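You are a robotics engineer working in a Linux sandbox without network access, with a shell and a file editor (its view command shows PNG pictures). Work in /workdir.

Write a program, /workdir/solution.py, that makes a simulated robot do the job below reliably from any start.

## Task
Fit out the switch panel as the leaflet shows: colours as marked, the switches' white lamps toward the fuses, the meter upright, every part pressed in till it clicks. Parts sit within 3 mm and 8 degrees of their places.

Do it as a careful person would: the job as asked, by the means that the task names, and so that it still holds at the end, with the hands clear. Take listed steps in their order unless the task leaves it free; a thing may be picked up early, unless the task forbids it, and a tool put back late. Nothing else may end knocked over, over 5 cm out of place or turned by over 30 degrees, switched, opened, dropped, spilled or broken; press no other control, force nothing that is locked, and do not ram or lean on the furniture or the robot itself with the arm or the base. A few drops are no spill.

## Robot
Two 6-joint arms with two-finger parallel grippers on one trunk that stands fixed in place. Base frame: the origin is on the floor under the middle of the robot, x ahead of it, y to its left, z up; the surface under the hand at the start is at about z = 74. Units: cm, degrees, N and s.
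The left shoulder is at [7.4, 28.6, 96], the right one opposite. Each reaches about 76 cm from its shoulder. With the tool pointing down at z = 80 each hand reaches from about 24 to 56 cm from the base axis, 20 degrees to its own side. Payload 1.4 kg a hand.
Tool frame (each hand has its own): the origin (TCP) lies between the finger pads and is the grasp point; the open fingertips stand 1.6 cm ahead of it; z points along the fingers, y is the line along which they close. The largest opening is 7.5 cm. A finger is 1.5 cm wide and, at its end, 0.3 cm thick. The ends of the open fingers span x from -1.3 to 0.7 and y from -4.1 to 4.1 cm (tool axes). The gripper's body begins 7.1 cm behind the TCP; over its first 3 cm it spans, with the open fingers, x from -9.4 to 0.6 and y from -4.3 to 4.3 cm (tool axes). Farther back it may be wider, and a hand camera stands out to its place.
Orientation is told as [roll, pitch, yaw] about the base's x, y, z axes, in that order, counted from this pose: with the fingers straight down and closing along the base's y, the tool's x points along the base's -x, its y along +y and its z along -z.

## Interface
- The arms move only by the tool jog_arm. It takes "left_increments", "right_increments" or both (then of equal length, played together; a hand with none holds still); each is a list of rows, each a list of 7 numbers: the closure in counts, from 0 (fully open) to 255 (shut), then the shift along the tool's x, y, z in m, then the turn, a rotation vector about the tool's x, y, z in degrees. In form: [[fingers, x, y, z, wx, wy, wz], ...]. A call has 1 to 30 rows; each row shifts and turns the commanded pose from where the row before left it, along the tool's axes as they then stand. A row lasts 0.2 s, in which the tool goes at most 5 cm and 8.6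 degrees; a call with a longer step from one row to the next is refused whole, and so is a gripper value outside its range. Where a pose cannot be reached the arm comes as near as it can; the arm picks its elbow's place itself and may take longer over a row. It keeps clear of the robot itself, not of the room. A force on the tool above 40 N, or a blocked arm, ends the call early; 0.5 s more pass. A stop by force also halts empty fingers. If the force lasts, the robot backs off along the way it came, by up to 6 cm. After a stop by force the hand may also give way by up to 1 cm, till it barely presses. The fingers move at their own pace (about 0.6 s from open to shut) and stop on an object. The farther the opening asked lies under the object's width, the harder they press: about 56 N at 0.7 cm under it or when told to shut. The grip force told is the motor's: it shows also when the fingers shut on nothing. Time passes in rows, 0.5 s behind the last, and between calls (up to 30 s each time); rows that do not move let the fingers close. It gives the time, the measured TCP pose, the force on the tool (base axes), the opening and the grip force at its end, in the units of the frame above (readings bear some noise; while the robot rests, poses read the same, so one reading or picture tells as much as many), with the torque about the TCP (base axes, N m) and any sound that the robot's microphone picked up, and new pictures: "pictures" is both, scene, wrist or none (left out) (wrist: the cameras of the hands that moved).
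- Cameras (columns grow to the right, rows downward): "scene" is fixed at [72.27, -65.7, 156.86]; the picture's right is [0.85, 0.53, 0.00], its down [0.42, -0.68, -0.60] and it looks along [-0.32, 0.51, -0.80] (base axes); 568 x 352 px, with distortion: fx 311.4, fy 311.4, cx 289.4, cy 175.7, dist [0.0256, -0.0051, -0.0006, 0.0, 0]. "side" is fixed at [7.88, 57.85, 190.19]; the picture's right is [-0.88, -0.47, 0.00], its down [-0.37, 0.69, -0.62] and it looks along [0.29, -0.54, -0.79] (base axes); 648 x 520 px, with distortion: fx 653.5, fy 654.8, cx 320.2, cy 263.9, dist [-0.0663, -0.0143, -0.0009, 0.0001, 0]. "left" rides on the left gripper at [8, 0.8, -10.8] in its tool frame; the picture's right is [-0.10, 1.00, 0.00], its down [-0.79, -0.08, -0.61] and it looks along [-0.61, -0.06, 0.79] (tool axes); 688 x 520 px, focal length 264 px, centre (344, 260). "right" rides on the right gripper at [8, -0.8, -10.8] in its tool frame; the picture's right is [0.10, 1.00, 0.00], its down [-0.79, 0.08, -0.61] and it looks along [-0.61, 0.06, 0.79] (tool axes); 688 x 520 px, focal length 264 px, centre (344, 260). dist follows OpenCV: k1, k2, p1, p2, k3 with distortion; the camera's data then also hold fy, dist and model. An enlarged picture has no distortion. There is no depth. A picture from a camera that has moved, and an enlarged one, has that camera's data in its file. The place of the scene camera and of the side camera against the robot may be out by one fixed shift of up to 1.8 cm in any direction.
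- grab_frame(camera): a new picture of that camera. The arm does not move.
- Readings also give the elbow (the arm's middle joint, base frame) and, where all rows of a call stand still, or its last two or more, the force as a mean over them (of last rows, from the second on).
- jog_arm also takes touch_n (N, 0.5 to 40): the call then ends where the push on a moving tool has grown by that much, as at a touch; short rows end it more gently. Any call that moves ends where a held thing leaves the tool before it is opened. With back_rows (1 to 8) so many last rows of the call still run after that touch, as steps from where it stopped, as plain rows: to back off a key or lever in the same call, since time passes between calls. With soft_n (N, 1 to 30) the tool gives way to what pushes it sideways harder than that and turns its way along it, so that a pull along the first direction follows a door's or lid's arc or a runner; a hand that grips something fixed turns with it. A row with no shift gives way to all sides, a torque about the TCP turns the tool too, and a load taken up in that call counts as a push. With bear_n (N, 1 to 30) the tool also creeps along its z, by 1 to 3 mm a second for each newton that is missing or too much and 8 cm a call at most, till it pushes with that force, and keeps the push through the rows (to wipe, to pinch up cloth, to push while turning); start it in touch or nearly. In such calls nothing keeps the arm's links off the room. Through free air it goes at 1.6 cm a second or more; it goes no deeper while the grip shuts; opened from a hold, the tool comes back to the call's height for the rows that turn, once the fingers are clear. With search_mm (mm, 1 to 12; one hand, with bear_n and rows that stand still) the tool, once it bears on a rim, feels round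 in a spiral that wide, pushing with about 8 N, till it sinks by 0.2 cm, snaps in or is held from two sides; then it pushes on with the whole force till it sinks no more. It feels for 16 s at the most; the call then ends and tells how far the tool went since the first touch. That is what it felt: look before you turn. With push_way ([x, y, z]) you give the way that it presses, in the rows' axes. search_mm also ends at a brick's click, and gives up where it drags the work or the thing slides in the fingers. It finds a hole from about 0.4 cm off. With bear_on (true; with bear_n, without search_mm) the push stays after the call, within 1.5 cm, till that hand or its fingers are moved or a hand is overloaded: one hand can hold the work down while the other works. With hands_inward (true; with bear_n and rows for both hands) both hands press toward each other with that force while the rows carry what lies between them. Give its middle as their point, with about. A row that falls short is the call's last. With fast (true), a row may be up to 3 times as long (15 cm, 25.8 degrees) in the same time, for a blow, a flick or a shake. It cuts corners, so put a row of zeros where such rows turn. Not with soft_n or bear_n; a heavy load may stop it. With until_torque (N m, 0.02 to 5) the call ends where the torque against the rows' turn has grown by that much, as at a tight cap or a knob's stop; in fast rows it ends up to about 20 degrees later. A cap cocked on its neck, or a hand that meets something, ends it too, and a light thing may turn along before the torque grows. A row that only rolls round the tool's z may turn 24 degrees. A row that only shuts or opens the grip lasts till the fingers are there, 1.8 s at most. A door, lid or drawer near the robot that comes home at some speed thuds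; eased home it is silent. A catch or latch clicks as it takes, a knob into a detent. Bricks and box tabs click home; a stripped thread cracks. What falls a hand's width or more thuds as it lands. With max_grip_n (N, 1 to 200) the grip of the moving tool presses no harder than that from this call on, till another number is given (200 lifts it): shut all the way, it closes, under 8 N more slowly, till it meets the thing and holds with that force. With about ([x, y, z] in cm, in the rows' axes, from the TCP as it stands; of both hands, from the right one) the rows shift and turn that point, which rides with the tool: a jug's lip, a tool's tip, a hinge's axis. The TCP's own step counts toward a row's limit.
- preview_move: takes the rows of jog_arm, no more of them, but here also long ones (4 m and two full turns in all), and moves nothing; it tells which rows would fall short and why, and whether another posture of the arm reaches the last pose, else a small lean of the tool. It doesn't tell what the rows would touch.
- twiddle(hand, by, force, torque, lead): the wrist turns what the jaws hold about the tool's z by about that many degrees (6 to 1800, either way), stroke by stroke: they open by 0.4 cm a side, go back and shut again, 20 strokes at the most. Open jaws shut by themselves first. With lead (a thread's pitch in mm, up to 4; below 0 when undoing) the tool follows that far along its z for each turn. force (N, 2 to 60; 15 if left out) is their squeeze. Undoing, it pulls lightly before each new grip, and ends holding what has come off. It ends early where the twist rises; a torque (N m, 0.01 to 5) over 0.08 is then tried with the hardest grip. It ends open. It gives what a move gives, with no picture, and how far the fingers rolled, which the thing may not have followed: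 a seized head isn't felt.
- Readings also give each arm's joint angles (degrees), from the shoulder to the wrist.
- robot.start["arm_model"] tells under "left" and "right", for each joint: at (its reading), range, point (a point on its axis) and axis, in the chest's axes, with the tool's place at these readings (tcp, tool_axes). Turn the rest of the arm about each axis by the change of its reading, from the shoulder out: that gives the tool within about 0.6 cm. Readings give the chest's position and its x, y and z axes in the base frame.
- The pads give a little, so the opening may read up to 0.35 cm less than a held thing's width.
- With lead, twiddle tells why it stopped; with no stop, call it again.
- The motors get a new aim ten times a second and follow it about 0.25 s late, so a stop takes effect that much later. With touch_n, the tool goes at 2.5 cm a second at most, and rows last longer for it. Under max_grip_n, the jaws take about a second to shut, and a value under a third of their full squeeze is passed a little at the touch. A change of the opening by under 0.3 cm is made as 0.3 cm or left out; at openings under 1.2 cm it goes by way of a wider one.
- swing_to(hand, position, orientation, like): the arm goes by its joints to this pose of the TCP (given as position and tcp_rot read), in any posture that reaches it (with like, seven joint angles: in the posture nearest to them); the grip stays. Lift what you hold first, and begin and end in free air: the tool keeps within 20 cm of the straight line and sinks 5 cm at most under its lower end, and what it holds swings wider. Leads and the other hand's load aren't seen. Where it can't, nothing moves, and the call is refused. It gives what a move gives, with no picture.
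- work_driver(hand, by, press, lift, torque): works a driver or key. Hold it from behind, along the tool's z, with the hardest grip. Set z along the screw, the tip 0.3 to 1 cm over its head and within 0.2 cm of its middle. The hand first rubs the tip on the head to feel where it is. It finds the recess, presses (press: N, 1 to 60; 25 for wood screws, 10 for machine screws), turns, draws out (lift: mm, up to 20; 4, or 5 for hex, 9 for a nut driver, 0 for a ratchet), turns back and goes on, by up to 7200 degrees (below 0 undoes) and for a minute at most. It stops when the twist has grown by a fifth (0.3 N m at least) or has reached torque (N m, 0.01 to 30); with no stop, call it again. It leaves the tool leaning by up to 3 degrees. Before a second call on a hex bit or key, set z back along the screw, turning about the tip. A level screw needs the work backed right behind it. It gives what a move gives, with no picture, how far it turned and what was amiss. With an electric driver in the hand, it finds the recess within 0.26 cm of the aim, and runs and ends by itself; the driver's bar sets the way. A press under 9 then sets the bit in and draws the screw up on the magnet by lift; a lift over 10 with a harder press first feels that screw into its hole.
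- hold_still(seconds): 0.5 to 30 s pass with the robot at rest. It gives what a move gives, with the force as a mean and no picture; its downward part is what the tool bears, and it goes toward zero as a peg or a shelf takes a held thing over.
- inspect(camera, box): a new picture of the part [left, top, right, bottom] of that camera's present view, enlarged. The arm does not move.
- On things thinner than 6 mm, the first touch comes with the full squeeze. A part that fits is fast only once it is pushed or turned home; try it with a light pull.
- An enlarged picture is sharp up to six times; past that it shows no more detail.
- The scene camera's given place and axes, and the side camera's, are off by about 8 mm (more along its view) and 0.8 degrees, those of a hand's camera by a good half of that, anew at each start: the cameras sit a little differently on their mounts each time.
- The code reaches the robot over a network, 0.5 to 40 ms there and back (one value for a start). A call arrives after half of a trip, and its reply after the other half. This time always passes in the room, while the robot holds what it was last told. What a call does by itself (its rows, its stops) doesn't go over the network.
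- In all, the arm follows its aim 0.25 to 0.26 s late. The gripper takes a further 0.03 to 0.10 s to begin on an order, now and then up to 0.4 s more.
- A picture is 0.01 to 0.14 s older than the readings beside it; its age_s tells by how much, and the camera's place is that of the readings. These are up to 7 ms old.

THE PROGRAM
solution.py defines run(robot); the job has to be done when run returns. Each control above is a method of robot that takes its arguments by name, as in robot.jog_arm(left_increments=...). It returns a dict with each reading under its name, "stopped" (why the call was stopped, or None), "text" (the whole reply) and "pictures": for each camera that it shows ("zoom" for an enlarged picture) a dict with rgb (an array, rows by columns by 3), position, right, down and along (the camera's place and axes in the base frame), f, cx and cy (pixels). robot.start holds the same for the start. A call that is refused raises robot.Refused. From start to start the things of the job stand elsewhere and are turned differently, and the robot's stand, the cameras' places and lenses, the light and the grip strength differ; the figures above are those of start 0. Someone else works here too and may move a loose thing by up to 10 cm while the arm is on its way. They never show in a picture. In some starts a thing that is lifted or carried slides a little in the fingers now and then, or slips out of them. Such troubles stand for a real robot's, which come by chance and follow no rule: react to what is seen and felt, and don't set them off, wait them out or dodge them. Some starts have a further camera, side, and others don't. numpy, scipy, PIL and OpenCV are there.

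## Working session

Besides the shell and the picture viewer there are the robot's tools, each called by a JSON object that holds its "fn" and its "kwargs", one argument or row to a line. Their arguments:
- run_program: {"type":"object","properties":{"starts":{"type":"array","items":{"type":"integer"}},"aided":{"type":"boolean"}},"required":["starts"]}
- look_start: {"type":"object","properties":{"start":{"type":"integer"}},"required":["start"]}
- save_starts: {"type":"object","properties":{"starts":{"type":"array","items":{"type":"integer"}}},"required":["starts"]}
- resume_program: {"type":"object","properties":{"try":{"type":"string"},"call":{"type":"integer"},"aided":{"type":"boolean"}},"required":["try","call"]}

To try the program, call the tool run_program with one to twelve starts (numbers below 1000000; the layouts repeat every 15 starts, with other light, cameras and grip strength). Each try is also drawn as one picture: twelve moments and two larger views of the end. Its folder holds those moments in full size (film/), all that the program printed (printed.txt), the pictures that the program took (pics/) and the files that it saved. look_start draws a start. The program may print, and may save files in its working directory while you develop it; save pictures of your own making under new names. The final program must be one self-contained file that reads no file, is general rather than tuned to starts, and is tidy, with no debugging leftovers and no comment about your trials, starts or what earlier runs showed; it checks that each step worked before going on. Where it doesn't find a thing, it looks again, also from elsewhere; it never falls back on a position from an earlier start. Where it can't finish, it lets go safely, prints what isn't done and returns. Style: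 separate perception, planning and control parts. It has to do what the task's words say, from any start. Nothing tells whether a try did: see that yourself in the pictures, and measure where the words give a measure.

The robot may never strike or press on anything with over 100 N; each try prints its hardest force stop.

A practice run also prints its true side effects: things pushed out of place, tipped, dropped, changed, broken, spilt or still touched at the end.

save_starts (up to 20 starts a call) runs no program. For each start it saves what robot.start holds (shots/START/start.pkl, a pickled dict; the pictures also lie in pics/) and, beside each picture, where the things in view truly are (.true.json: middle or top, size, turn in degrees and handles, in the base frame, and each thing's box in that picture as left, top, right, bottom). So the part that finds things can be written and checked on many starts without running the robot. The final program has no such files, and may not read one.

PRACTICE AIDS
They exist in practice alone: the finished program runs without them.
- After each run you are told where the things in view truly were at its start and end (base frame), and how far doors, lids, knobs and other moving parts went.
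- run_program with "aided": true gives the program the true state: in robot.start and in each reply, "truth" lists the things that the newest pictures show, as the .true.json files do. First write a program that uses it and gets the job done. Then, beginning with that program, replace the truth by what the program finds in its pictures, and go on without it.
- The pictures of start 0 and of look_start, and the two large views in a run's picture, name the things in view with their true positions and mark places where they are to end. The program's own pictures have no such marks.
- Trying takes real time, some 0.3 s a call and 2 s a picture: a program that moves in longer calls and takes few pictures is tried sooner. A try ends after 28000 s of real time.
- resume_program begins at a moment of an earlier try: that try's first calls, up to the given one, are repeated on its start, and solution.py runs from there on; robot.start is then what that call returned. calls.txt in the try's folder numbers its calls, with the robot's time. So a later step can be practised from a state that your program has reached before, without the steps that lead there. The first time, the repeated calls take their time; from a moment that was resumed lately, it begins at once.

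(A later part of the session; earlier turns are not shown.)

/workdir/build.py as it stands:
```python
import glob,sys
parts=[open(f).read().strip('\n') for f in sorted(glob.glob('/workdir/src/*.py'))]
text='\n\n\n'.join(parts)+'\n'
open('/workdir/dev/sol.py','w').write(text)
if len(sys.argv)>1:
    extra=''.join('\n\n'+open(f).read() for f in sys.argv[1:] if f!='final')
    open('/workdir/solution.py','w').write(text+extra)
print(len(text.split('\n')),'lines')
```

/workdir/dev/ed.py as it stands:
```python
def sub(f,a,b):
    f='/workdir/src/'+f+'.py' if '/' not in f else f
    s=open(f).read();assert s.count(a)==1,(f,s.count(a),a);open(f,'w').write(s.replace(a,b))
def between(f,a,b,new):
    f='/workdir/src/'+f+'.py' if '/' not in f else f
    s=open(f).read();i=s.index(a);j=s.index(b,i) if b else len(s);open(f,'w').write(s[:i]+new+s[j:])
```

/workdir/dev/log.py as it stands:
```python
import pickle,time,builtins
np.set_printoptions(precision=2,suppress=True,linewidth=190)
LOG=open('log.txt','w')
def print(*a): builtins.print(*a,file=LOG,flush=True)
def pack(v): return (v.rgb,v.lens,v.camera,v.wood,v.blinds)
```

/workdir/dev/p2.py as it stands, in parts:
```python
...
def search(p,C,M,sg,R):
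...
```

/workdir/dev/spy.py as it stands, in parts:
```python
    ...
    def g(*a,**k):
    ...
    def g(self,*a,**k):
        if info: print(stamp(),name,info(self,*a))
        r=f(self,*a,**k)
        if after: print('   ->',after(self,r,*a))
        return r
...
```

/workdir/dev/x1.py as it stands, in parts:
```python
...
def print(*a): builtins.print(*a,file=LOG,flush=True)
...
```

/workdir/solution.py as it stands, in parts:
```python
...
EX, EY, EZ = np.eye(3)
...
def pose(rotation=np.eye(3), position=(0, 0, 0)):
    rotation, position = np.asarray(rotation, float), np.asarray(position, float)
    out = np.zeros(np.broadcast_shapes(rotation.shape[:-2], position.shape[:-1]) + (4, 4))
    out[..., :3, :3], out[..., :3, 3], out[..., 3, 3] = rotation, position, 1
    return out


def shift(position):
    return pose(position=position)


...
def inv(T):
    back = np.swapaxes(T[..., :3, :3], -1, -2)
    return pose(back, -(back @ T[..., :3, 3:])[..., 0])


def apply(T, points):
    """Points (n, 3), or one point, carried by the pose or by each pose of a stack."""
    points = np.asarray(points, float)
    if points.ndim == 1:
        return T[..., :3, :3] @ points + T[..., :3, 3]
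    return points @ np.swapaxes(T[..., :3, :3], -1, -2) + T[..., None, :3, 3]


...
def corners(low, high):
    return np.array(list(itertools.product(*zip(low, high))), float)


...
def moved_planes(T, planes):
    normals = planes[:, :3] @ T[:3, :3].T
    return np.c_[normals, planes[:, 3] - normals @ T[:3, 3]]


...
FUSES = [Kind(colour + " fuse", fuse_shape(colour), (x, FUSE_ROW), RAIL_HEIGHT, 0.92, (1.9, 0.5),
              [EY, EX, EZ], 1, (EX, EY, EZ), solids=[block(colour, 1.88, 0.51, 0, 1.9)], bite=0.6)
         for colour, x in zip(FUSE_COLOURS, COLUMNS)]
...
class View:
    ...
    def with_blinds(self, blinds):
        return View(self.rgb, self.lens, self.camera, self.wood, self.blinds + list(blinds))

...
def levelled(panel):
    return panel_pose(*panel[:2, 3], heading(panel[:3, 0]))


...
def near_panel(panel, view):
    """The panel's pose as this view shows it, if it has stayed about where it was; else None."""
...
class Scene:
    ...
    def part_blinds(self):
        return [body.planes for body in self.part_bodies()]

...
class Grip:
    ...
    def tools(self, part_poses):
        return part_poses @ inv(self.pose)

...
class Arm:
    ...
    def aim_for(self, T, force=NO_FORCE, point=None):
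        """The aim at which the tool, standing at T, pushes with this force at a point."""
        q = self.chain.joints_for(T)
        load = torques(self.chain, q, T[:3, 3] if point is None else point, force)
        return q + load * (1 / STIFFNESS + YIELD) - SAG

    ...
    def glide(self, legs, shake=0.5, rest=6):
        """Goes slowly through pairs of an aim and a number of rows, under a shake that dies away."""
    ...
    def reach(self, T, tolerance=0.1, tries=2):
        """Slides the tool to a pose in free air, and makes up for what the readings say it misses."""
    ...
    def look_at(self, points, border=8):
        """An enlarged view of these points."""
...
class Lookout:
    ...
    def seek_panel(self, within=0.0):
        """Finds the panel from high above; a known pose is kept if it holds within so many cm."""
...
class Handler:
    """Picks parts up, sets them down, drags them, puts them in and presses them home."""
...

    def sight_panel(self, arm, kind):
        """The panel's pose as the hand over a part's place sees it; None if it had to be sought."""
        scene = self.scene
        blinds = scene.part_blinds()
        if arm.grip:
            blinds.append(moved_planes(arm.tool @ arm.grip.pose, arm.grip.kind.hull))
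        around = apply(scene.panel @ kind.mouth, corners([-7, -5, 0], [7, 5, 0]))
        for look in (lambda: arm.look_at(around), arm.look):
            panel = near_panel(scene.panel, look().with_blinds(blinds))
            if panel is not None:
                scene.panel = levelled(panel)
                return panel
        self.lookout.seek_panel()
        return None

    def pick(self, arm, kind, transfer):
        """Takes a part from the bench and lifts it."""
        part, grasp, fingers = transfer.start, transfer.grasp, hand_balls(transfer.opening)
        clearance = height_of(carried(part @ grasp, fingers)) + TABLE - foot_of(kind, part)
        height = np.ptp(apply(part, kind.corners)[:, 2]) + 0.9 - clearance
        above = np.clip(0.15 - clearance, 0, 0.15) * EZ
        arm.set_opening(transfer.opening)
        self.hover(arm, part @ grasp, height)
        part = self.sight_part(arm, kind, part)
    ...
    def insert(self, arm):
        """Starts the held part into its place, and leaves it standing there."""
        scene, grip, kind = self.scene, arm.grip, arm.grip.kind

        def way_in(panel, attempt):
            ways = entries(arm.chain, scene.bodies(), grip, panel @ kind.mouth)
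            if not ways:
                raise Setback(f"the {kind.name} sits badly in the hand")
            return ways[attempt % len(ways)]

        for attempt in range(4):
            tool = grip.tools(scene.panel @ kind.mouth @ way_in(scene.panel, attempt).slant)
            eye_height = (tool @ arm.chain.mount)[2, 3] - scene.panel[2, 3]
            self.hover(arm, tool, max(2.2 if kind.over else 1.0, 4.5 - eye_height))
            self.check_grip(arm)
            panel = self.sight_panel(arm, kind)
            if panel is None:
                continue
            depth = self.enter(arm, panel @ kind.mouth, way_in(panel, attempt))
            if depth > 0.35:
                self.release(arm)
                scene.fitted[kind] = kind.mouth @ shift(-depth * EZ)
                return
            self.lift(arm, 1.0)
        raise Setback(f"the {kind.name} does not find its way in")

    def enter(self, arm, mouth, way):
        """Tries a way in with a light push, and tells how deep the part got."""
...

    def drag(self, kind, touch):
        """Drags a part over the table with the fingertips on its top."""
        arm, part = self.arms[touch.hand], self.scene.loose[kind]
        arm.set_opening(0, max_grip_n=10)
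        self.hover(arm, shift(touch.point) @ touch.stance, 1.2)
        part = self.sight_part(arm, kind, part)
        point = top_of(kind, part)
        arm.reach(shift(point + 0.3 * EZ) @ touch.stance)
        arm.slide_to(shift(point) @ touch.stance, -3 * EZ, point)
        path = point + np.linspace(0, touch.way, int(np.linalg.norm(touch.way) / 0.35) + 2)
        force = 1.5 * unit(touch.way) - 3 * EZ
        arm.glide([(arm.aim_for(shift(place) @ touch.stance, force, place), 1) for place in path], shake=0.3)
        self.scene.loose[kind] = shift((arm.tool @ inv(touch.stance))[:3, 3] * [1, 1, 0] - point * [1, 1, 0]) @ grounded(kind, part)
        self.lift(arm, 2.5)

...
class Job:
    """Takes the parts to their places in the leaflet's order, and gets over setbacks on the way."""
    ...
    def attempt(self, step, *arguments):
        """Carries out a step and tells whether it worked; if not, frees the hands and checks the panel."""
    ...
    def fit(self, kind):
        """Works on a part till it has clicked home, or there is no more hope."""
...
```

```bash
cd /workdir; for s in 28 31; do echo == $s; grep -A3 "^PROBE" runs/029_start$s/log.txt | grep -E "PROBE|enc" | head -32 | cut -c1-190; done
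```

```text
== 28
PROBE S1 l o way[1. 1.] lean57
      enc[ 0.04 -0.18  0.02] 1a f25 true[-0.02 -0.22 -0.11] tilt[-0.  0.] slip[ 1.24  0.2  -0.  ] sh0.97 pan[ 0.03  0.   -0.07]
      enc[-0.05 -0.14 -0.27] 1e f27 true[-0.02 -0.22 -0.25] tilt[-0.  0.] slip[ 0.91  0.23 -0.  ] sh0.98 pan[-0.06  0.04 -0.22] clicks 0
PROBE S0 l o way[-1.  1.] lean59
      enc[-0.04 -0.42 -0.71] 0e f31 true[-0.24 -0.21 -0.66] tilt[-1.  0.] slip[-0.02 -0.05  0.01] sh0.00 pan[ 0.17 -0.28 -0.19] clicks 0
PROBE S2 l o way[-1.  1.] lean56
      enc[ 0.07  0.11 -0.38] 2e f35 true[ 0.01  0.06 -0.33] tilt[0. 0.] slip[-0.1  -0.02  0.01] sh0.92 pan[ 0.02 -0.02 -0.21] clicks 0
PROBE S1 l o way[-1.  1.] lean56
      enc[-0.03  0.02  0.07] 1a f39 true[-0.04 -0.05 -0.02] tilt[-0.  0.] slip[-0.11 -0.04  0.  ] sh0.83 pan[-0.02  0.01 -0.07]
      enc[ 0.11  0.02 -0.29] 1e f41 true[ 0.01  0.02 -0.24] tilt[ 0. -0.] slip[0.03 0.03 0.  ] sh0.87 pan[ 0.05 -0.08 -0.19] clicks 0
PROBE S0 l o way[-1.  1.] lean56
      enc[ 0.07 -0.33 -0.67] 0e f45 true[-0.11 -0.17 -0.68] tilt[-1.  0.] slip[-0.01 -0.05  0.01] sh0.00 pan[ 0.15 -0.23 -0.17] clicks 0
PROBE S2 l o way[1. 1.] lean56
      enc[ 0.01  0.02 -0.34] 2e f49 true[ 0.   -0.04 -0.32] tilt[0. 0.] slip[-1.63  0.    0.  ] sh0.94 pan[-0.01  0.02 -0.19] clicks 0
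PROBE S2 r r way[1. 1.] lean57
      enc[ 0.01  0.08 -0.3 ] 2e f67 true[ 0.    0.05 -0.27] tilt[ 0. -1.] slip[-0.07 -0.06  0.01] sh0.88 pan[ 0.04 -0.03 -0.17] clicks 1
PROBE S1 r r way[1. 1.] lean57
      enc[ 0.   -0.01  0.08] 1a f71 true[-0.  -0.1 -0. ] tilt[-0. -0.] slip[-0.3  -0.08  0.  ] sh0.94 pan[ 0.04  0.04 -0.06]
      enc[-0.02  0.07 -0.19] 1e f73 true[-0.    0.04 -0.16] tilt[ 0. -0.] slip[-0.16 -0.07  0.  ] sh0.89 pan[ 0.01 -0.02 -0.17] clicks 1
PROBE S0 r r way[1. 1.] lean57
      enc[ 0.09 -0.1  -0.63] 0e f77 true[ 0.25 -0.09 -0.66] tilt[-1.  0.] slip[0.02 0.04 0.01] sh0.00 pan[-0.12 -0.05 -0.1 ] clicks 1
PROBE S2 r r way[1. 1.] lean57
      enc[ 0.01  0.08 -0.3 ] 2e f81 true[-0.02  0.03 -0.27] tilt[ 0. -1.] slip[-0.01 -0.04  0.  ] sh0.82 pan[ 0.05  0.   -0.18] clicks 1
PROBE S1 r r way[1. 1.] lean57
      enc[-0.    0.03  0.21] 1a f85 true[-0.03 -0.05  0.15] tilt[-0. -0.] slip[-1.38 -0.13 -0.  ] sh0.92 pan[ 0.04  0.01 -0.06]
      enc[-0.01  0.04 -0.18] 1e f87 true[-0.01  0.02 -0.16] tilt[ 0. -0.] slip[-0.16 -0.07 -0.  ] sh0.85 pan[ 0.03 -0.03 -0.13] clicks 1
PROBE S0 r r way[1. 1.] lean57
      enc[ 0.11 -0.22 -0.62] 0e f91 true[ 0.25 -0.21 -0.66] tilt[-1.  0.] slip[-0.01 -0.02 -0.01] sh0.00 pan[-0.1  -0.06 -0.11] clicks 1
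PROBE S0 r b way[1. 1.] lean57
      enc[-0.17  0.02 -0.31] 0e f112 true[-0.04  0.01 -0.31] tilt[-0.  0.] slip[-0.11 -0.09  0.02] sh0.84 pan[-0.1  -0.04 -0.14] clicks 2
PROBE S2 r b way[1. 1.] lean57
      enc[ 0.02  0.11 -0.36] 2e f116 true[-0.01  0.04 -0.32] tilt[ 0. -1.] slip[-0.05 -0.12  0.01] sh0.92 pan[ 0.05  0.01 -0.17] clicks 2
== 31
PROBE S1 r o way[-1.  1.] lean57
      enc[-0.08  0.    0.21] 1a f26 true[-0.01 -0.05  0.06] tilt[-0.  0.] slip[-1.08 -0.16 -0.  ] sh0.82 pan[-0.04  0.01 -0.01]
      enc[-0.04  0.03 -0.23] 1e f28 true[-0.01 -0.01 -0.22] tilt[ 0. -0.] slip[-1.01 -0.11 -0.  ] sh0.89 pan[ 0.    0.   -0.15] clicks 0
PROBE S0 r o way[-1.  1.] lean57
      enc[-0.01 -0.03 -0.64] 0e f32 true[ 0.05 -0.04 -0.69] tilt[ 0. -1.] slip[-0.02 -0.01  0.03] sh0.00 pan[-0.02 -0.02 -0.11] clicks 0
PROBE S2 r o way[-1.  1.] lean57
      enc[-0.16 -0.67 -0.76] 2e f36 true[ 0.04 -0.   -0.68] tilt[-1. -1.] slip[-0.03 -0.    0.05] sh0.00 pan[-0.05 -0.39 -0.16] clicks 0
PROBE S1 r o way[-1.  1.] lean57
      enc[-0.14 -0.61 -0.5 ] 1a f40 true[ 0.04 -0.04 -0.65] tilt[-2. -0.] slip[-0.03 -0.    0.04] sh0.00 pan[-0.04 -0.32  0.08]
      enc[-0.19 -0.71 -0.72] 1e f42 true[ 0.04 -0.03 -0.65] tilt[-1. -1.] slip[-0.03 -0.    0.04] sh0.00 pan[-0.08 -0.38 -0.13] clicks 0
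PROBE S0 r o way[-1.  1.] lean57
      enc[-0.48 -0.56 -0.54] 0e f46 true[ 0.03  0.32 -0.51] tilt[ 0. -0.] slip[-0.83 -0.14  0.07] sh0.88 pan[-0.31 -0.5  -0.15] clicks 0
PROBE S2 r o way[-1.  1.] lean57
      enc[-0.14  0.14 -0.73] 2e f50 true[-0.    0.2  -0.72] tilt[0. 0.] slip[-0.02 -0.    0.03] sh0.00 pan[-0.08 -0.03 -0.12] clicks 0
PROBE S2 r r way[-1.  1.] lean57
      enc[-0.13  0.21 -0.36] 2e f72 true[ 0.02  0.19 -0.33] tilt[ 1. -0.] slip[-0.33 -0.08  0.02] sh0.92 pan[-0.12 -0.03 -0.17] clicks 1
PROBE S1 r r way[-1.  1.] lean57
      enc[ 0.02 -0.03  0.12] 1a f76 true[ 0.09 -0.15  0.03] tilt[-0. -0.] slip[-0.05 -0.13  0.01] sh0.99 pan[-0.06  0.06 -0.04]
      enc[-0.11 -0.02 -0.64] 1e f78 true[ 0.1  -0.06 -0.65] tilt[-0. -0.] slip[-0.02 -0.03  0.01] sh0.00 pan[-0.19 -0.   -0.12] clicks 1
PROBE S0 r r way[1. 1.] lean57
      enc[-0.08 -0.08 -0.27] 0e:nopanel clicks 1
PROBE S2 r r way[1. 1.] lean16
      enc[-0.02  0.34 -0.38] 2e f86 true[-0.01  0.24 -0.35] tilt[ 0. -0.] slip[-1.73  0.    0.  ] sh0.62 pan[-0.02  0.   -0.13] clicks 1
PROBE S1 r r way[1. 1.] lean50
      enc[-0.01  0.05  0.28] 1a f90 true[-0.   -0.03  0.22] tilt[-0. -0.] slip[-5.78 -0.11  0.02] sh0.84 pan[-0.01  0.   -0.06]
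      enc[-0.01  0.34 -0.02] 1e f92 true[-0.03  0.29 -0.02] tilt[ 1. -0.] slip[-3.78 -0.01  0.03] sh0.92 pan[ 0.01 -0.02 -0.11] clicks 1
PROBE S0 r r way[1. 1.] lean52
      enc[-0.19  0.01 -0.55] 0e f96 true[-0.02 -0.01 -0.55] tilt[-1.  1.] slip[0.71 0.18 0.05] sh0.78 pan[-0.16 -0.02 -0.1 ] clicks 1
PROBE S0 r b way[1. 1.] lean57
      enc[-0.18 -0.26 -0.67] 0e f116 true[-0.05 -0.12 -0.65] tilt[-1.  1.] slip[0.02 0.03 0.  ] sh0.00 pan[-0.1  -0.18 -0.14] clicks 2
PROBE S2 r b way[-1.  1.] lean57
      enc[-0.01  0.21 -0.47] 2e f120 true[ 0.02  0.14 -0.45] tilt[ 0. -0.] slip[-1.22 -0.15  0.02] sh0.82 pan[-0.05  0.02 -0.14] clicks 2
```

```bash
cd /workdir && cat > dev/p29.py <<'E'
import glob,re,numpy as np
A=lambda s:np.array(s.split(),float)
out={0:[],1:[],2:[]};pre=[]
for f in sorted(glob.glob('runs/029_start*/log.txt')):
    t=open(f).read();first={}
    for m in re.finditer(r'PROBE S(\d) (\w) (\w) way\[(.*?)\] lean(\d+)\n((?:      enc.*\n)+)',t):
        k=first[m[3]]=first.get(m[3],-1)+1
        L=m[6].strip().split('\n');g=[re.search(r'enc\[(.*?)\] \w+ f(\d+) true\[(.*?)\] tilt.*?slip\[(.*?)\] sh(\S+) pan\[(.*?)\]',l) for l in L]
        if not g[-1] or not 54<int(m[5])<70 or k>2: continue
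        e=g[-1]
        if len(g)>1 and g[0] and A(g[0][3])[2]>-.2: pre.append(np.r_[A(g[0][1]),A(g[0][3])])
        out[int(m[1])].append(f'{f[-10:-8]}{m[2]}{m[3]}{k} t'+','.join(f'{x:.2f}' for x in A(e[3]))+' p'+','.join(f'{x:.1f}' for x in A(e[6])[:2])+f' s{A(e[4])[0]:.0f}')
for s in out: print('S',s);print('\n'.join(' | '.join(out[s][i:i+4]) for i in range(0,len(out[s]),4)))
pre=np.array(pre);print(len(pre),pre.mean(0).round(2),pre.std(0).round(2))
E
python3 dev/p29.py
```

```text
S 0
28lo1 t-0.24,-0.21,-0.66 p0.2,-0.3 s-0 | 28rr2 t0.25,-0.09,-0.66 p-0.1,-0.1 s0 | 28rb0 t-0.04,0.01,-0.31 p-0.1,-0.0 s-0 | 28ry1 t0.03,-0.20,-0.54 p-0.1,-0.1 s0
29ro1 t0.24,-0.13,-0.66 p-0.2,-0.1 s-0 | 29rr2 t0.05,-0.30,-0.57 p-0.2,-0.1 s1 | 30ro1 t0.05,-0.03,-0.80 p0.0,-0.1 s0 | 30rr2 t0.03,0.09,-0.58 p0.1,0.0 s1
30rb0 t0.05,-0.09,-0.69 p-0.0,-0.2 s-0 | 30ry1 t0.00,0.22,-0.50 p0.0,-0.4 s-0 | 31ro1 t0.05,-0.04,-0.69 p-0.0,-0.0 s-0 | 31rb0 t-0.05,-0.12,-0.65 p-0.1,-0.2 s0
31ry1 t0.22,0.28,-0.13 p-0.5,-1.0 s0 | 33ro1 t0.04,0.00,-0.72 p-0.1,-0.1 s0 | 33rr2 t-0.01,0.08,-0.55 p0.1,-0.1 s-1 | 33rb0 t-0.02,-0.08,-0.63 p-0.1,-0.3 s0
33ry1 t-0.15,-0.10,-0.69 p0.0,-0.0 s-0 | 34lo1 t0.00,-0.14,-0.63 p0.1,-0.2 s0 | 34lr2 t0.00,0.06,-0.55 p-0.1,-0.1 s-1 | 34lb0 t-0.19,-0.14,-0.71 p0.1,-0.1 s-0
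34ry1 t-0.01,0.10,-0.70 p-0.1,-0.1 s-0 | 35lo1 t0.02,0.07,-0.55 p0.1,-0.2 s-0 | 35lr2 t-0.06,-0.06,-0.73 p0.0,-0.1 s-0 | 35rb0 t0.24,-0.15,-0.67 p-0.2,-0.1 s-0
35ry1 t0.02,-0.10,-0.60 p-0.1,-0.1 s-0 | 38ro1 t0.03,0.02,-0.76 p-0.0,-0.1 s-0 | 38rr2 t0.14,-1.18,-1.02 p0.1,-0.0 s-0 | 38rb0 t-0.00,0.27,-0.54 p-0.2,-0.3 s-2
38ry1 t-0.22,-0.23,-0.67 p0.0,-0.1 s0
S 1
28lo0 t-0.02,-0.22,-0.25 p-0.1,0.0 s1 | 28rr1 t-0.00,0.04,-0.16 p0.0,-0.0 s-0 | 28rb2 t-0.01,0.04,-0.22 p-0.0,-0.0 s-0 | 28ry0 t0.01,0.00,-0.25 p-0.0,-0.1 s-0
29ro0 t0.01,-0.04,-0.21 p-0.1,-0.1 s-0 | 29rr1 t0.02,-0.17,-0.31 p-0.1,-0.0 s1 | 30ro0 t-0.00,0.11,-0.21 p-0.0,-0.0 s-0 | 30rr1 t0.01,0.15,-0.19 p0.0,-0.0 s-1
30rb2 t-0.01,-0.07,0.07 p-0.1,-0.2 s-7 | 30ry0 t0.01,0.06,-0.24 p-0.1,-0.0 s-0 | 31ro0 t-0.01,-0.01,-0.22 p0.0,0.0 s-1 | 31rr1 t0.10,-0.06,-0.65 p-0.2,-0.0 s-0
31rb2 t-0.03,0.05,-0.34 p-0.1,0.0 s-1 | 31ry0 t-0.01,-0.01,-0.67 p-0.0,0.0 s-0 | 33ro0 t0.02,-0.07,-0.18 p0.1,-0.0 s-1 | 33rr1 t-0.02,0.16,-0.31 p0.0,0.0 s-0
33rb2 t0.01,0.08,-0.29 p-0.1,0.0 s-0 | 33ry0 t-0.01,0.10,-0.31 p-0.0,-0.0 s-1 | 34lo0 t-0.01,-0.06,-0.32 p0.0,-0.1 s-0 | 34lr1 t0.00,0.00,-0.21 p0.1,-0.1 s-1
34lb2 t-0.00,0.05,-0.18 p-0.0,0.0 s0 | 34ry0 t-0.01,-0.06,-0.26 p0.0,-0.0 s0 | 35lo0 t-0.01,0.04,-0.28 p0.0,-0.0 s-0 | 35lr1 t-0.01,0.01,-0.41 p-0.0,0.0 s-0
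35rb2 t0.05,-0.14,-0.67 p-0.0,-0.0 s-0 | 35ry0 t-0.01,-0.12,-0.26 p-0.1,-0.0 s-1 | 38ro0 t-0.01,0.03,-0.20 p-0.0,-0.0 s-1 | 38rr1 t-0.05,0.12,-0.51 p0.0,-0.0 s0
38rb2 t0.01,0.05,-0.69 p0.0,0.0 s-0 | 38ry0 t0.03,-0.04,-0.31 p0.0,0.0 s-1
S 2
28lo2 t0.01,0.06,-0.33 p0.0,-0.0 s-0 | 28rr0 t0.00,0.05,-0.27 p0.0,-0.0 s-0 | 28rb1 t-0.01,0.04,-0.32 p0.1,0.0 s-0 | 28ry2 t-0.03,0.48,-0.52 p-0.1,-0.1 s0
29ro2 t-0.02,-0.01,-0.31 p-0.0,-0.0 s-1 | 29rr0 t-0.01,-0.06,-0.33 p0.0,0.0 s-0 | 30ro2 t0.04,-0.03,-0.79 p-0.0,-0.3 s0 | 30rr0 t0.02,0.20,-0.27 p0.0,-0.0 s-1
30rb1 t0.03,0.33,-0.71 p-0.2,-0.7 s0 | 30ry2 t0.01,0.24,-0.35 p0.0,-0.0 s-1 | 31ro2 t0.04,-0.00,-0.68 p-0.1,-0.4 s-0 | 31rr0 t0.02,0.19,-0.33 p-0.1,-0.0 s-0
31rb1 t0.02,0.14,-0.45 p-0.1,0.0 s-1 | 31ry2 t0.01,0.36,-0.31 p0.0,-0.0 s-1 | 33ro2 t0.04,0.00,-0.72 p0.1,-0.3 s0 | 33rr0 t-0.01,0.16,-0.43 p-0.0,-0.0 s-1
33rb1 t0.02,0.15,-0.32 p-0.0,-0.0 s-1 | 33ry2 t0.01,0.27,-0.42 p0.1,-0.1 s-1 | 34lo2 t0.00,0.09,-0.61 p-0.2,-0.3 s-0 | 34lr0 t-0.02,0.00,-0.31 p-0.0,0.0 s-0
34lb1 t-0.02,0.04,-0.34 p-0.0,0.0 s0 | 34ry2 t0.01,0.17,-0.70 p0.1,-0.6 s-0 | 35lo2 t-0.01,0.45,-0.28 p0.0,-0.1 s-0 | 35lr0 t-0.01,0.05,-0.45 p-0.1,0.0 s-0
35rb1 t-0.00,0.11,-0.29 p0.0,-0.0 s-1 | 35ry2 t-0.01,0.24,-0.53 p0.1,-0.5 s-1 | 38ro2 t0.02,0.05,-0.75 p-0.0,-0.4 s-0 | 38rr0 t0.01,0.38,-0.32 p-0.1,-0.0 s-0
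38rb1 t0.01,0.29,-0.49 p-0.1,-0.0 s-0 | 38ry2 t0.00,-0.11,-0.44 p0.1,-0.0 s-0
30 [-0.01 -0.02  0.21 -0.02 -0.07  0.12] [0.07 0.1  0.08 0.1  0.09 0.09]
```

```bash
cd /workdir
python3 - <<'E'
import sys;sys.path.insert(0,'/workdir/dev')
from ed import *
between('j_handling','    def sight_panel(self, arm, kind):','    def pick(self','''    def glimpse_panel(self, arm, kind):
        """The panel's pose as the hand over a part's place sees it; None if it is not made out."""
        scene = self.scene
        blinds = scene.part_blinds()
        if arm.grip:
            blinds.append(moved_planes(arm.tool @ arm.grip.pose, arm.grip.kind.hull))
        around = apply(scene.panel @ kind.mouth, corners([-7, -5, 0], [7, 5, 0]))
        for look in (lambda: arm.look_at(around), arm.look):
            panel = near_panel(scene.panel, look().with_blinds(blinds))
            if panel is not None:
                scene.panel = levelled(panel)
                return panel
        return None

    def sight_panel(self, arm, kind):
        """Like glimpse_panel, but where that fails the hand leaves to seek the panel."""
        panel = self.glimpse_panel(arm, kind)
        if panel is None:
            self.lookout.seek_panel()
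        return panel

''')
sub('j_handling','''            depth = self.enter(arm, panel @ kind.mouth, way_in(panel, attempt))
            if depth > 0.35:
''','''            depth = (self.plug if kind.flat else self.enter)(arm, panel @ kind.mouth, way_in(panel, attempt))
            if depth > (0.15 if kind.flat else 0.35):
''')
sub('j_handling','''    def drag(self, kind, touch):
''','''    def plug(self, arm, mouth, way):
        """Lowers a fuse's blades into their slot, centres it by sight, and tells how deep it got."""
        grip, kind = arm.grip, arm.grip.kind

        def lowered(T, force):
            arm.glide([(arm.aim_for(grip.tools(mouth @ T), -force * EZ, mouth[:3, 3]), 10)], rest=8)
            panel = self.glimpse_panel(arm, kind)
            return apply(inv(mouth if panel is None else panel @ kind.mouth) @ arm.tool, grip.pose[:3, 3])

        tilt = pose(way.tilt[:3, :3]) if FUSES.index(kind) % 2 else way.slant
        arm.reach(grip.tools(mouth @ shift(0.3 * EZ) @ tilt))
        place, amends = lowered(shift(-0.45 * EZ) @ tilt, 0), np.zeros(3)
        print('   plug', place)
        if place[2] > -0.1 or abs(place[1]) > 0.5:
            return 0
        for _ in range(3):
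            place = lowered(shift(amends) @ way.last, 1)
            print('   plug', place)
            caught = place[2] > -0.55
            if abs(place[0]) < 0.07 and (caught or abs(place[1]) < 0.13):
                break
            amends -= place * [1, 1, 0]
        return -place[2] if abs(place[1]) < 0.5 else 0

    def drag(self, kind, touch):
''')
E
cat > dev/y10.py <<'E'
def _work(J):
    if J.attempt(J.survey):
        for k in FUSES: J.fit(k)
    J.attempt(J.lookout.park);return []
Job.work=_work
E
python3 build.py dev/log.py dev/spy.py dev/y10.py; python3 -m py_compile solution.py; cut -c1-150 /tmp/t5a.txt | grep -E "switch|==|DRAG|NONE" | head -24
```

```text
2730 lines
== 0 [ 48.5 -10. ]
0 yellow switch [40. 20.] turn l6>6 c2.7 | turn l36>48 c1.8 | fit l12>12 c0.0 t17
0 blue switch [34. -2.] turn r51>33 c1.9 | fit r12>12 c0.1 t5
0 green switch [50. 25.] turn l30>54 c2.6 | fit r6>6 c0.0 t5
0 red switch [63.  1.] turn l42>42 c3.6 | turn l36>48 c1.8 | fit r3>3 c0.0 t8
== 8 [ 48.5 -15. ]
8 yellow switch [55. 17.] turn l36>48 c2.6 | fit l21>21 c0.7 t6
8 blue switch [50.  7.] turn l8>8 c2.7 | turn l36>48 c1.8 | fit r6>6 c0.0 t11
8 green switch [42. 20.] turn r51>33 c1.9 | fit r3>3 c0.0 t8
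8 red switch [39.  4.] turn l51>33 c1.9 | fit r3>3 c0.0 t6
== 13 [ 48.5 -15. ]
13 yellow switch [46. 21.] turn l6>6 c2.7 | turn l51>33 c1.9 | fit r9>9 c0.0 t12
13 blue switch [49. 10.] turn l51>33 c1.9 | fit r6>6 c0.0 t6
13 green switch [31. 12.] turn l24>60 c2.5 | fit r3>3 c0.0 t6
13 red switch [62. 15.] turn l28>28 c3.1 | turn l36>48 c1.8 | fit r3>3 c0.0 t10
```

{"fn": "run_program", "kwargs": {
  "starts": [28,29,30,31,33,34,35,36,37,38]
}}

```text
start 28: the program ran to its end; ended at 2924 s after 1199 calls; force stops 0; side effects: none; picture: runs/030_start28/film.png
truly, at the start (base frame, cm): yellow panel switch middle [46.2, 20.7, 75.2], turned 172.0 degrees; orange panel fuse middle [64.3, -19.3, 74.2], turned -146.0 degrees; blue panel switch middle [49.2, 9.7, 75.2], turned -74.0 degrees; red panel fuse middle [50.9, -36.6, 74.2], turned -62.0 degrees; green panel switch middle [30.6, 12.0, 75.2], turned -176.0 degrees; blue panel fuse middle [42.3, -43.1, 74.2], turned 177.0 degrees; red panel switch middle [62.3, 15.4, 75.2], turned -119.0 degrees; yellow panel fuse middle [63.1, -28.9, 74.2], turned 122.0 degrees; volt meter middle [35.4, -31.9, 75.4], turned 32.0 degrees; round power outlet middle [42.7, -33.3, 75.5], turned -142.0 degrees; master key middle [66.9, -44.1, 74.9], turned 168.0 degrees; fuse cover middle [63.7, 8.3, 75.2], turned -179.0 degrees; switch panel middle [48.5, -15.0, 76.4], turned -90.0 degrees; fuse block middle [57.5, -41.2, 74.8], turned -90.0 degrees
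truly, at the end (base frame, cm): yellow panel switch middle [46.2, 20.7, 75.2], turned 172.0 degrees; orange panel fuse middle [49.4, 1.1, 78.8], turned 104.0 degrees; blue panel switch middle [49.2, 9.7, 75.2], turned -74.0 degrees; red panel fuse middle [38.8, 29.4, 74.2], turned 76.0 degrees; green panel switch middle [30.6, 12.0, 75.2], turned -176.0 degrees; blue panel fuse middle [50.4, -6.3, 79.0], turned -168.0 degrees; red panel switch middle [62.3, 15.4, 75.2], turned -119.0 degrees; yellow panel fuse middle [51.8, -10.7, 78.8], turned 102.0 degrees; volt meter middle [35.4, -31.9, 75.4], turned 32.0 degrees; round power outlet middle [42.7, -33.3, 75.5], turned -142.0 degrees; master key middle [66.9, -44.1, 74.9], turned 168.0 degrees; fuse cover middle [63.7, 8.3, 75.2], turned -179.0 degrees

start 29: the program ran to its end; ended at 4167 s after 1660 calls; force stops 0; side effects: none; picture: runs/030_start29/film.png
truly, at the start (base frame, cm): yellow panel switch middle [50.6, 16.7, 75.2], turned 16.0 degrees; orange panel fuse middle [37.1, -15.8, 74.2], turned 108.0 degrees; blue panel switch middle [40.4, 12.7, 75.2], turned 5.0 degrees; red panel fuse middle [60.6, -9.2, 74.2], turned -150.0 degrees; green panel switch middle [60.5, 7.4, 75.2], turned -120.0 degrees; blue panel fuse middle [40.6, -25.5, 74.2], turned -73.0 degrees; red panel switch middle [42.3, 35.9, 75.2], turned 64.0 degrees; yellow panel fuse middle [66.6, -41.6, 74.2], turned -54.0 degrees; volt meter middle [65.3, -35.3, 75.4], turned -130.0 degrees; round power outlet middle [33.4, -23.6, 75.5], turned -89.0 degrees; master key middle [28.3, -34.8, 74.9], turned -25.0 degrees; fuse cover middle [74.2, 18.6, 75.2], turned 134.0 degrees; switch panel middle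 [48.5, -5.0, 76.4], turned -90.0 degrees; fuse block middle [57.5, -31.2, 74.8], turned -90.0 degrees
truly, at the end (base frame, cm): yellow panel switch middle [50.6, 16.7, 75.2], turned 16.0 degrees; orange panel fuse middle [51.4, 0.2, 78.9], turned -79.0 degrees; blue panel switch middle [40.4, 12.7, 75.2], turned 5.0 degrees; red panel fuse middle [52.2, -3.7, 79.1], turned 101.0 degrees; green panel switch middle [60.5, 7.4, 75.2], turned -120.0 degrees; blue panel fuse middle [53.1, -7.5, 80.1], turned 103.0 degrees; red panel switch middle [42.3, 35.9, 75.2], turned 64.0 degrees; yellow panel fuse middle [53.7, -11.5, 79.6], turned -80.0 degrees; volt meter middle [65.3, -35.3, 75.4], turned -130.0 degrees; round power outlet middle [33.4, -23.6, 75.5], turned -89.0 degrees; master key middle [28.3, -34.8, 74.9], turned -25.0 degrees; fuse cover middle [74.2, 18.6, 75.2], turned 134.0 degrees

start 30: the program ran to its end; ended at 2810 s after 1120 calls; force stops 1, the hardest at 40 N; side effects: none; picture: runs/030_start30/film.png
truly, at the start (base frame, cm): yellow panel switch middle [40.3, 19.5, 75.2], turned -166.0 degrees; orange panel fuse middle [60.8, -14.7, 74.2], turned 112.0 degrees; blue panel switch middle [34.3, -2.0, 75.2], turned 66.0 degrees; red panel fuse middle [66.6, -45.4, 74.2], turned 127.0 degrees; green panel switch middle [49.9, 25.4, 75.2], turned 95.0 degrees; blue panel fuse middle [47.5, -31.6, 74.2], turned 180.0 degrees; red panel switch middle [63.3, 0.7, 75.2], turned -47.0 degrees; yellow panel fuse middle [29.2, -27.2, 74.2], turned -131.0 degrees; volt meter middle [36.2, -38.8, 75.4], turned 109.0 degrees; round power outlet middle [46.8, -46.1, 75.5], turned -113.0 degrees; master key middle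 [53.5, -32.0, 74.9], turned -1.0 degrees; fuse cover middle [65.6, 18.2, 75.2], turned -97.0 degrees; switch panel middle [48.5, -10.0, 76.4], turned -90.0 degrees
truly, at the end (base frame, cm): yellow panel switch middle [40.3, 19.5, 75.2], turned -166.0 degrees; orange panel fuse middle [50.7, 1.5, 78.8], turned 95.0 degrees; blue panel switch middle [34.3, -2.0, 75.2], turned 66.0 degrees; red panel fuse middle [51.0, -2.4, 78.8], turned 95.0 degrees; green panel switch middle [49.9, 25.4, 75.2], turned 95.0 degrees; blue panel fuse middle [51.3, -6.4, 78.8], turned 94.0 degrees; red panel switch middle [63.3, 0.7, 75.2], turned -47.0 degrees; yellow panel fuse middle [51.6, -10.4, 79.5], turned -86.0 degrees; volt meter middle [36.2, -38.8, 75.4], turned 109.0 degrees; round power outlet middle [46.8, -46.1, 75.5], turned -113.0 degrees; master key middle [53.5, -32.0, 74.9], turned -1.0 degrees; fuse cover middle [65.6, 18.2, 75.2], turned -97.0 degrees

start 31: the program ran to its end; ended at 1028 s after 427 calls; force stops 0; side effects: none; picture: runs/030_start31/film.png
truly, at the start (base frame, cm): yellow panel switch middle [47.5, 15.1, 75.2], turned 51.0 degrees; orange panel fuse middle [36.5, -11.0, 74.2], turned 10.0 degrees; blue panel switch middle [37.4, 2.5, 75.2], turned 81.0 degrees; red panel fuse middle [64.9, -16.9, 74.2], turned -58.0 degrees; green panel switch middle [42.1, 24.2, 75.2], turned -38.0 degrees; blue panel fuse middle [45.9, -32.1, 74.2], turned -36.0 degrees; red panel switch middle [29.5, 6.5, 75.2], turned -37.0 degrees; yellow panel fuse middle [66.7, -36.5, 74.2], turned 110.0 degrees; volt meter middle [42.1, -47.9, 75.4], turned 43.0 degrees; round power outlet middle [48.9, -38.5, 75.5], turned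 -109.0 degrees; master key middle [37.9, -27.4, 74.9], turned -133.0 degrees; fuse cover middle [62.8, 5.5, 75.2], turned -110.0 degrees; switch panel middle [48.5, -10.0, 76.4], turned -90.0 degrees; fuse block middle [57.5, -36.2, 74.8], turned -90.0 degrees
truly, at the end (base frame, cm): yellow panel switch middle [47.5, 15.1, 75.2], turned 51.0 degrees; orange panel fuse middle [52.4, 0.5, 78.8], turned 91.0 degrees; blue panel switch middle [37.4, 2.5, 75.2], turned 81.0 degrees; red panel fuse middle [52.4, -3.5, 78.8], turned 90.0 degrees; green panel switch middle [42.1, 24.2, 75.2], turned -38.0 degrees; blue panel fuse middle [52.4, -7.4, 78.8], turned 90.0 degrees; red panel switch middle [29.5, 6.5, 75.2], turned -37.0 degrees; yellow panel fuse middle [52.4, -11.4, 78.7], turned 90.0 degrees; volt meter middle [42.1, -47.9, 75.4], turned 43.0 degrees; round power outlet middle [48.9, -38.5, 75.5], turned -109.0 degrees; master key middle [37.9, -27.4, 74.9], turned -133.0 degrees; fuse cover middle [62.8, 5.5, 75.2], turned -110.0 degrees

start 33: the program ran to its end; ended at 1829 s after 697 calls; force stops 0; side effects: none; picture: runs/030_start33/film.png
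truly, at the start (base frame, cm): yellow panel switch middle [34.9, 12.2, 75.2], turned 144.0 degrees; orange panel fuse middle [69.6, -35.0, 74.2], turned -89.0 degrees; blue panel switch middle [49.2, 17.3, 75.2], turned 105.0 degrees; red panel fuse middle [63.4, -9.0, 74.2], turned 88.0 degrees; green panel switch middle [45.4, 30.1, 75.2], turned -91.0 degrees; blue panel fuse middle [51.3, -38.1, 74.2], turned -151.0 degrees; red panel switch middle [57.1, 16.4, 75.2], turned -46.0 degrees; yellow panel fuse middle [63.9, -32.8, 74.2], turned -15.0 degrees; volt meter middle [44.0, -49.8, 75.4], turned -115.0 degrees; round power outlet middle [40.3, -31.0, 75.5], turned 128.0 degrees; master key middle [65.3, -25.8, 74.9], turned -114.0 degrees; fuse cover middle [62.2, 2.0, 75.2], turned 116.0 degrees; switch panel middle [48.5, -10.0, 76.4], turned -90.0 degrees; fuse block middle [57.5, -36.2, 74.8], turned -90.0 degrees
truly, at the end (base frame, cm): yellow panel switch middle [34.9, 12.2, 75.2], turned 144.0 degrees; orange panel fuse middle [52.5, 0.5, 78.8], turned 90.0 degrees; blue panel switch middle [49.2, 17.3, 75.2], turned 105.0 degrees; red panel fuse middle [52.5, -3.5, 78.8], turned 90.0 degrees; green panel switch middle [45.4, 30.1, 75.2], turned -91.0 degrees; blue panel fuse middle [52.5, -7.5, 79.6], turned 90.0 degrees; red panel switch middle [57.1, 16.4, 75.2], turned -46.0 degrees; yellow panel fuse middle [52.5, -11.5, 78.8], turned 90.0 degrees; volt meter middle [44.0, -49.8, 75.4], turned -115.0 degrees; round power outlet middle [40.3, -31.0, 75.5], turned 128.0 degrees; master key middle [65.3, -25.8, 74.9], turned -114.0 degrees; fuse cover middle [62.2, 2.0, 75.2], turned 116.0 degrees

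start 34: the program ran to its end; ended at 2336 s after 961 calls; force stops 0; side effects: none; picture: runs/030_start34/film.png
truly, at the start (base frame, cm): yellow panel switch middle [33.3, 17.5, 75.2], turned -158.0 degrees; orange panel fuse middle [53.8, -33.8, 74.2], turned 161.0 degrees; blue panel switch middle [70.3, 35.8, 75.2], turned -164.0 degrees; red panel fuse middle [51.0, -24.6, 74.2], turned -85.0 degrees; green panel switch middle [56.4, 26.0, 75.2], turned -107.0 degrees; blue panel fuse middle [75.3, -29.1, 74.2], turned -145.0 degrees; red panel switch middle [43.7, 29.0, 75.2], turned 136.0 degrees; yellow panel fuse middle [70.2, -20.5, 74.2], turned 34.0 degrees; volt meter middle [65.4, -1.8, 75.4], turned -130.0 degrees; round power outlet middle [41.1, -2.8, 75.5], turned 147.0 degrees; master key middle [61.8, -39.7, 74.9], turned -40.0 degrees; fuse cover middle [70.0, 15.7, 75.2], turned 96.0 degrees; switch panel middle [53.5, 5.0, 76.4], turned -90.0 degrees
truly, at the end (base frame, cm): yellow panel switch middle [33.3, 17.5, 75.2], turned -158.0 degrees; orange panel fuse middle [57.9, 15.5, 78.9], turned 89.0 degrees; blue panel switch middle [70.3, 35.8, 75.2], turned -164.0 degrees; red panel fuse middle [57.9, 11.5, 79.0], turned -90.0 degrees; green panel switch middle [56.4, 26.0, 75.2], turned -107.0 degrees; blue panel fuse middle [57.8, 7.5, 78.8], turned 90.0 degrees; red panel switch middle [43.7, 29.0, 75.2], turned 136.0 degrees; yellow panel fuse middle [57.8, 3.5, 78.8], turned 90.0 degrees; volt meter middle [65.4, -1.8, 75.4], turned -130.0 degrees; round power outlet middle [41.1, -2.8, 75.5], turned 147.0 degrees; master key middle [36.7, -26.8, 74.9], turned -163.0 degrees; fuse cover middle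 [70.0, 15.7, 75.2], turned 96.0 degrees

start 35: the program ran to its end; ended at 2619 s after 1004 calls; force stops 0; side effects: none; picture: runs/030_start35/film.png
truly, at the start (base frame, cm): yellow panel switch middle [36.2, 30.2, 75.2], turned -84.0 degrees; orange panel fuse middle [36.7, -14.9, 74.2], turned 42.0 degrees; blue panel switch middle [47.4, 36.0, 75.2], turned -45.0 degrees; red panel fuse middle [57.1, 13.2, 74.2], turned -83.0 degrees; green panel switch middle [62.1, 24.6, 75.2], turned 60.0 degrees; blue panel fuse middle [35.5, 11.5, 74.2], turned 28.0 degrees; red panel switch middle [62.4, 11.7, 75.2], turned 146.0 degrees; yellow panel fuse middle [77.2, -15.2, 74.2], turned -108.0 degrees; volt meter middle [32.8, -3.5, 75.4], turned -125.0 degrees; round power outlet middle [43.9, -29.1, 75.5], turned -79.0 degrees; master key middle [61.4, -1.8, 74.9], turned -55.0 degrees; fuse cover middle [60.5, 44.0, 75.2], turned 119.0 degrees; switch panel middle [48.5, 10.0, 76.4], turned -90.0 degrees; fuse block middle [57.5, -16.2, 74.8], turned -90.0 degrees
truly, at the end (base frame, cm): yellow panel switch middle [36.2, 30.2, 75.2], turned -84.0 degrees; orange panel fuse middle [52.0, 20.7, 78.8], turned 91.0 degrees; blue panel switch middle [47.4, 36.0, 75.2], turned -45.0 degrees; red panel fuse middle [52.1, 16.7, 78.8], turned 91.0 degrees; green panel switch middle [62.1, 24.6, 75.2], turned 60.0 degrees; blue panel fuse middle [52.2, 12.7, 78.8], turned -89.0 degrees; red panel switch middle [62.4, 11.7, 75.2], turned 146.0 degrees; yellow panel fuse middle [52.2, 8.6, 78.8], turned -89.0 degrees; volt meter middle [32.8, -3.5, 75.4], turned -125.0 degrees; round power outlet middle [43.9, -29.1, 75.5], turned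 -79.0 degrees; master key middle [61.4, -1.8, 74.9], turned -55.0 degrees; fuse cover middle [60.5, 44.0, 75.2], turned 119.0 degrees

start 36: the program ran to its end; ended at 1712 s after 708 calls; force stops 0; side effects: none; picture: runs/030_start36/film.png
truly, at the start (base frame, cm): yellow panel switch middle [62.1, 14.5, 75.2], turned 10.0 degrees; orange panel fuse middle [64.2, -14.5, 74.2], turned -45.0 degrees; blue panel switch middle [36.2, 9.5, 75.2], turned 144.0 degrees; red panel fuse middle [37.8, -39.9, 74.2], turned 127.0 degrees; green panel switch middle [63.8, -25.5, 75.2], turned 142.0 degrees; blue panel fuse middle [65.0, -44.1, 74.2], turned 6.0 degrees; red panel switch middle [52.5, 9.7, 75.2], turned -30.0 degrees; yellow panel fuse middle [69.1, -56.1, 74.2], turned -154.0 degrees; volt meter middle [33.0, -26.1, 75.4], turned 143.0 degrees; round power outlet middle [49.1, -52.5, 75.5], turned -15.0 degrees; master key middle [36.5, -46.8, 74.9], turned -25.0 degrees; fuse cover middle [62.2, -1.7, 75.2], turned -102.0 degrees; switch panel middle [48.5, -15.0, 76.4], turned -90.0 degrees; fuse block middle [57.5, -41.2, 74.8], turned -90.0 degrees
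truly, at the end (base frame, cm): yellow panel switch middle [62.1, 14.5, 75.2], turned 10.0 degrees; orange panel fuse middle [52.5, -4.4, 78.8], turned 89.0 degrees; blue panel switch middle [36.2, 9.5, 75.2], turned 144.0 degrees; red panel fuse middle [52.5, -8.4, 78.8], turned 90.0 degrees; green panel switch middle [63.8, -25.5, 75.2], turned 142.0 degrees; blue panel fuse middle [52.5, -12.4, 78.8], turned 90.0 degrees; red panel switch middle [52.5, 9.7, 75.2], turned -30.0 degrees; yellow panel fuse middle [52.6, -16.4, 79.5], turned 90.0 degrees; volt meter middle [33.0, -26.1, 75.4], turned 143.0 degrees; round power outlet middle [48.4, -52.2, 75.5], turned -19.0 degrees; master key middle [36.5, -46.8, 74.9], turned -25.0 degrees; fuse cover middle [62.2, -1.7, 75.2], turned -102.0 degrees; fuse block middle [57.5, -41.2, 74.8], turned -90.0 degrees

start 37: the program ran to its end; ended at 2147 s after 862 calls; force stops 0; side effects: none; picture: runs/030_start37/film.png
truly, at the start (base frame, cm): yellow panel switch middle [49.7, 19.9, 75.2], turned -4.0 degrees; orange panel fuse middle [34.7, -14.9, 74.2], turned 170.0 degrees; blue panel switch middle [64.2, -4.9, 75.2], turned 22.0 degrees; red panel fuse middle [58.1, -0.1, 74.2], turned -11.0 degrees; green panel switch middle [28.8, 17.0, 75.2], turned 133.0 degrees; blue panel fuse middle [65.1, -13.0, 74.2], turned 56.0 degrees; red panel switch middle [54.3, 14.1, 75.2], turned 90.0 degrees; yellow panel fuse middle [37.3, -20.7, 74.2], turned -63.0 degrees; volt meter middle [64.5, -31.3, 75.4], turned -180.0 degrees; round power outlet middle [32.4, -36.9, 75.5], turned -83.0 degrees; master key middle [49.2, -29.9, 74.9], turned 14.0 degrees; fuse cover middle [60.4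, 29.7, 75.2], turned -96.0 degrees; switch panel middle [48.5, -5.0, 76.4], turned -90.0 degrees; fuse block middle [57.5, -31.2, 74.8], turned -90.0 degrees
truly, at the end (base frame, cm): yellow panel switch middle [49.7, 19.9, 75.2], turned -4.0 degrees; orange panel fuse middle [52.5, 5.5, 78.8], turned 90.0 degrees; blue panel switch middle [64.2, -4.9, 75.2], turned 22.0 degrees; red panel fuse middle [52.5, 1.5, 78.8], turned 91.0 degrees; green panel switch middle [28.8, 17.0, 75.2], turned 133.0 degrees; blue panel fuse middle [52.4, -2.5, 79.6], turned 89.0 degrees; red panel switch middle [54.3, 14.1, 75.2], turned 90.0 degrees; yellow panel fuse middle [52.6, -6.5, 78.7], turned -90.0 degrees; volt meter middle [64.5, -31.3, 75.4], turned -180.0 degrees; round power outlet middle [32.4, -36.9, 75.5], turned -83.0 degrees; master key middle [49.2, -29.9, 74.9], turned 14.0 degrees; fuse cover middle [60.4, 29.7, 75.2], turned -96.0 degrees

start 38: the program ran to its end; ended at 1157 s after 482 calls; force stops 0; side effects: none; picture: runs/030_start38/film.png
truly, at the start (base frame, cm): yellow panel switch middle [54.7, 16.7, 75.2], turned -10.0 degrees; orange panel fuse middle [67.0, -18.0, 74.2], turned -142.0 degrees; blue panel switch middle [49.8, 7.1, 75.2], turned 44.0 degrees; red panel fuse middle [43.2, -37.6, 74.2], turned -180.0 degrees; green panel switch middle [42.5, 20.5, 75.2], turned -76.0 degrees; blue panel fuse middle [49.0, -52.6, 74.2], turned 49.0 degrees; red panel switch middle [39.1, 4.0, 75.2], turned -42.0 degrees; yellow panel fuse middle [62.5, -36.1, 74.2], turned 93.0 degrees; volt meter middle [62.4, -3.2, 75.4], turned -34.0 degrees; round power outlet middle [48.2, -38.1, 75.5], turned 71.0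 degrees; master key middle [27.8, -25.1, 74.9], turned -29.0 degrees; fuse cover middle [62.1, 12.4, 75.2], turned -97.0 degrees; switch panel middle [48.5, -15.0, 76.4], turned -90.0 degrees; fuse block middle [57.5, -41.2, 74.8], turned -90.0 degrees
truly, at the end (base frame, cm): yellow panel switch middle [54.7, 16.7, 75.2], turned -10.0 degrees; orange panel fuse middle [52.5, -4.5, 78.8], turned 90.0 degrees; blue panel switch middle [49.8, 7.1, 75.2], turned 44.0 degrees; red panel fuse middle [52.5, -8.5, 78.8], turned 90.0 degrees; green panel switch middle [42.5, 20.5, 75.2], turned -76.0 degrees; blue panel fuse middle [52.5, -12.5, 78.8], turned 90.0 degrees; red panel switch middle [39.1, 4.0, 75.2], turned -42.0 degrees; yellow panel fuse middle [52.5, -16.5, 78.8], turned 89.0 degrees; volt meter middle [62.4, -3.2, 75.4], turned -34.0 degrees; round power outlet middle [48.2, -38.1, 75.5], turned 71.0 degrees; master key middle [27.8, -25.1, 74.9], turned -29.0 degrees; fuse cover middle [62.1, 12.4, 75.2], turned -97.0 degrees
```

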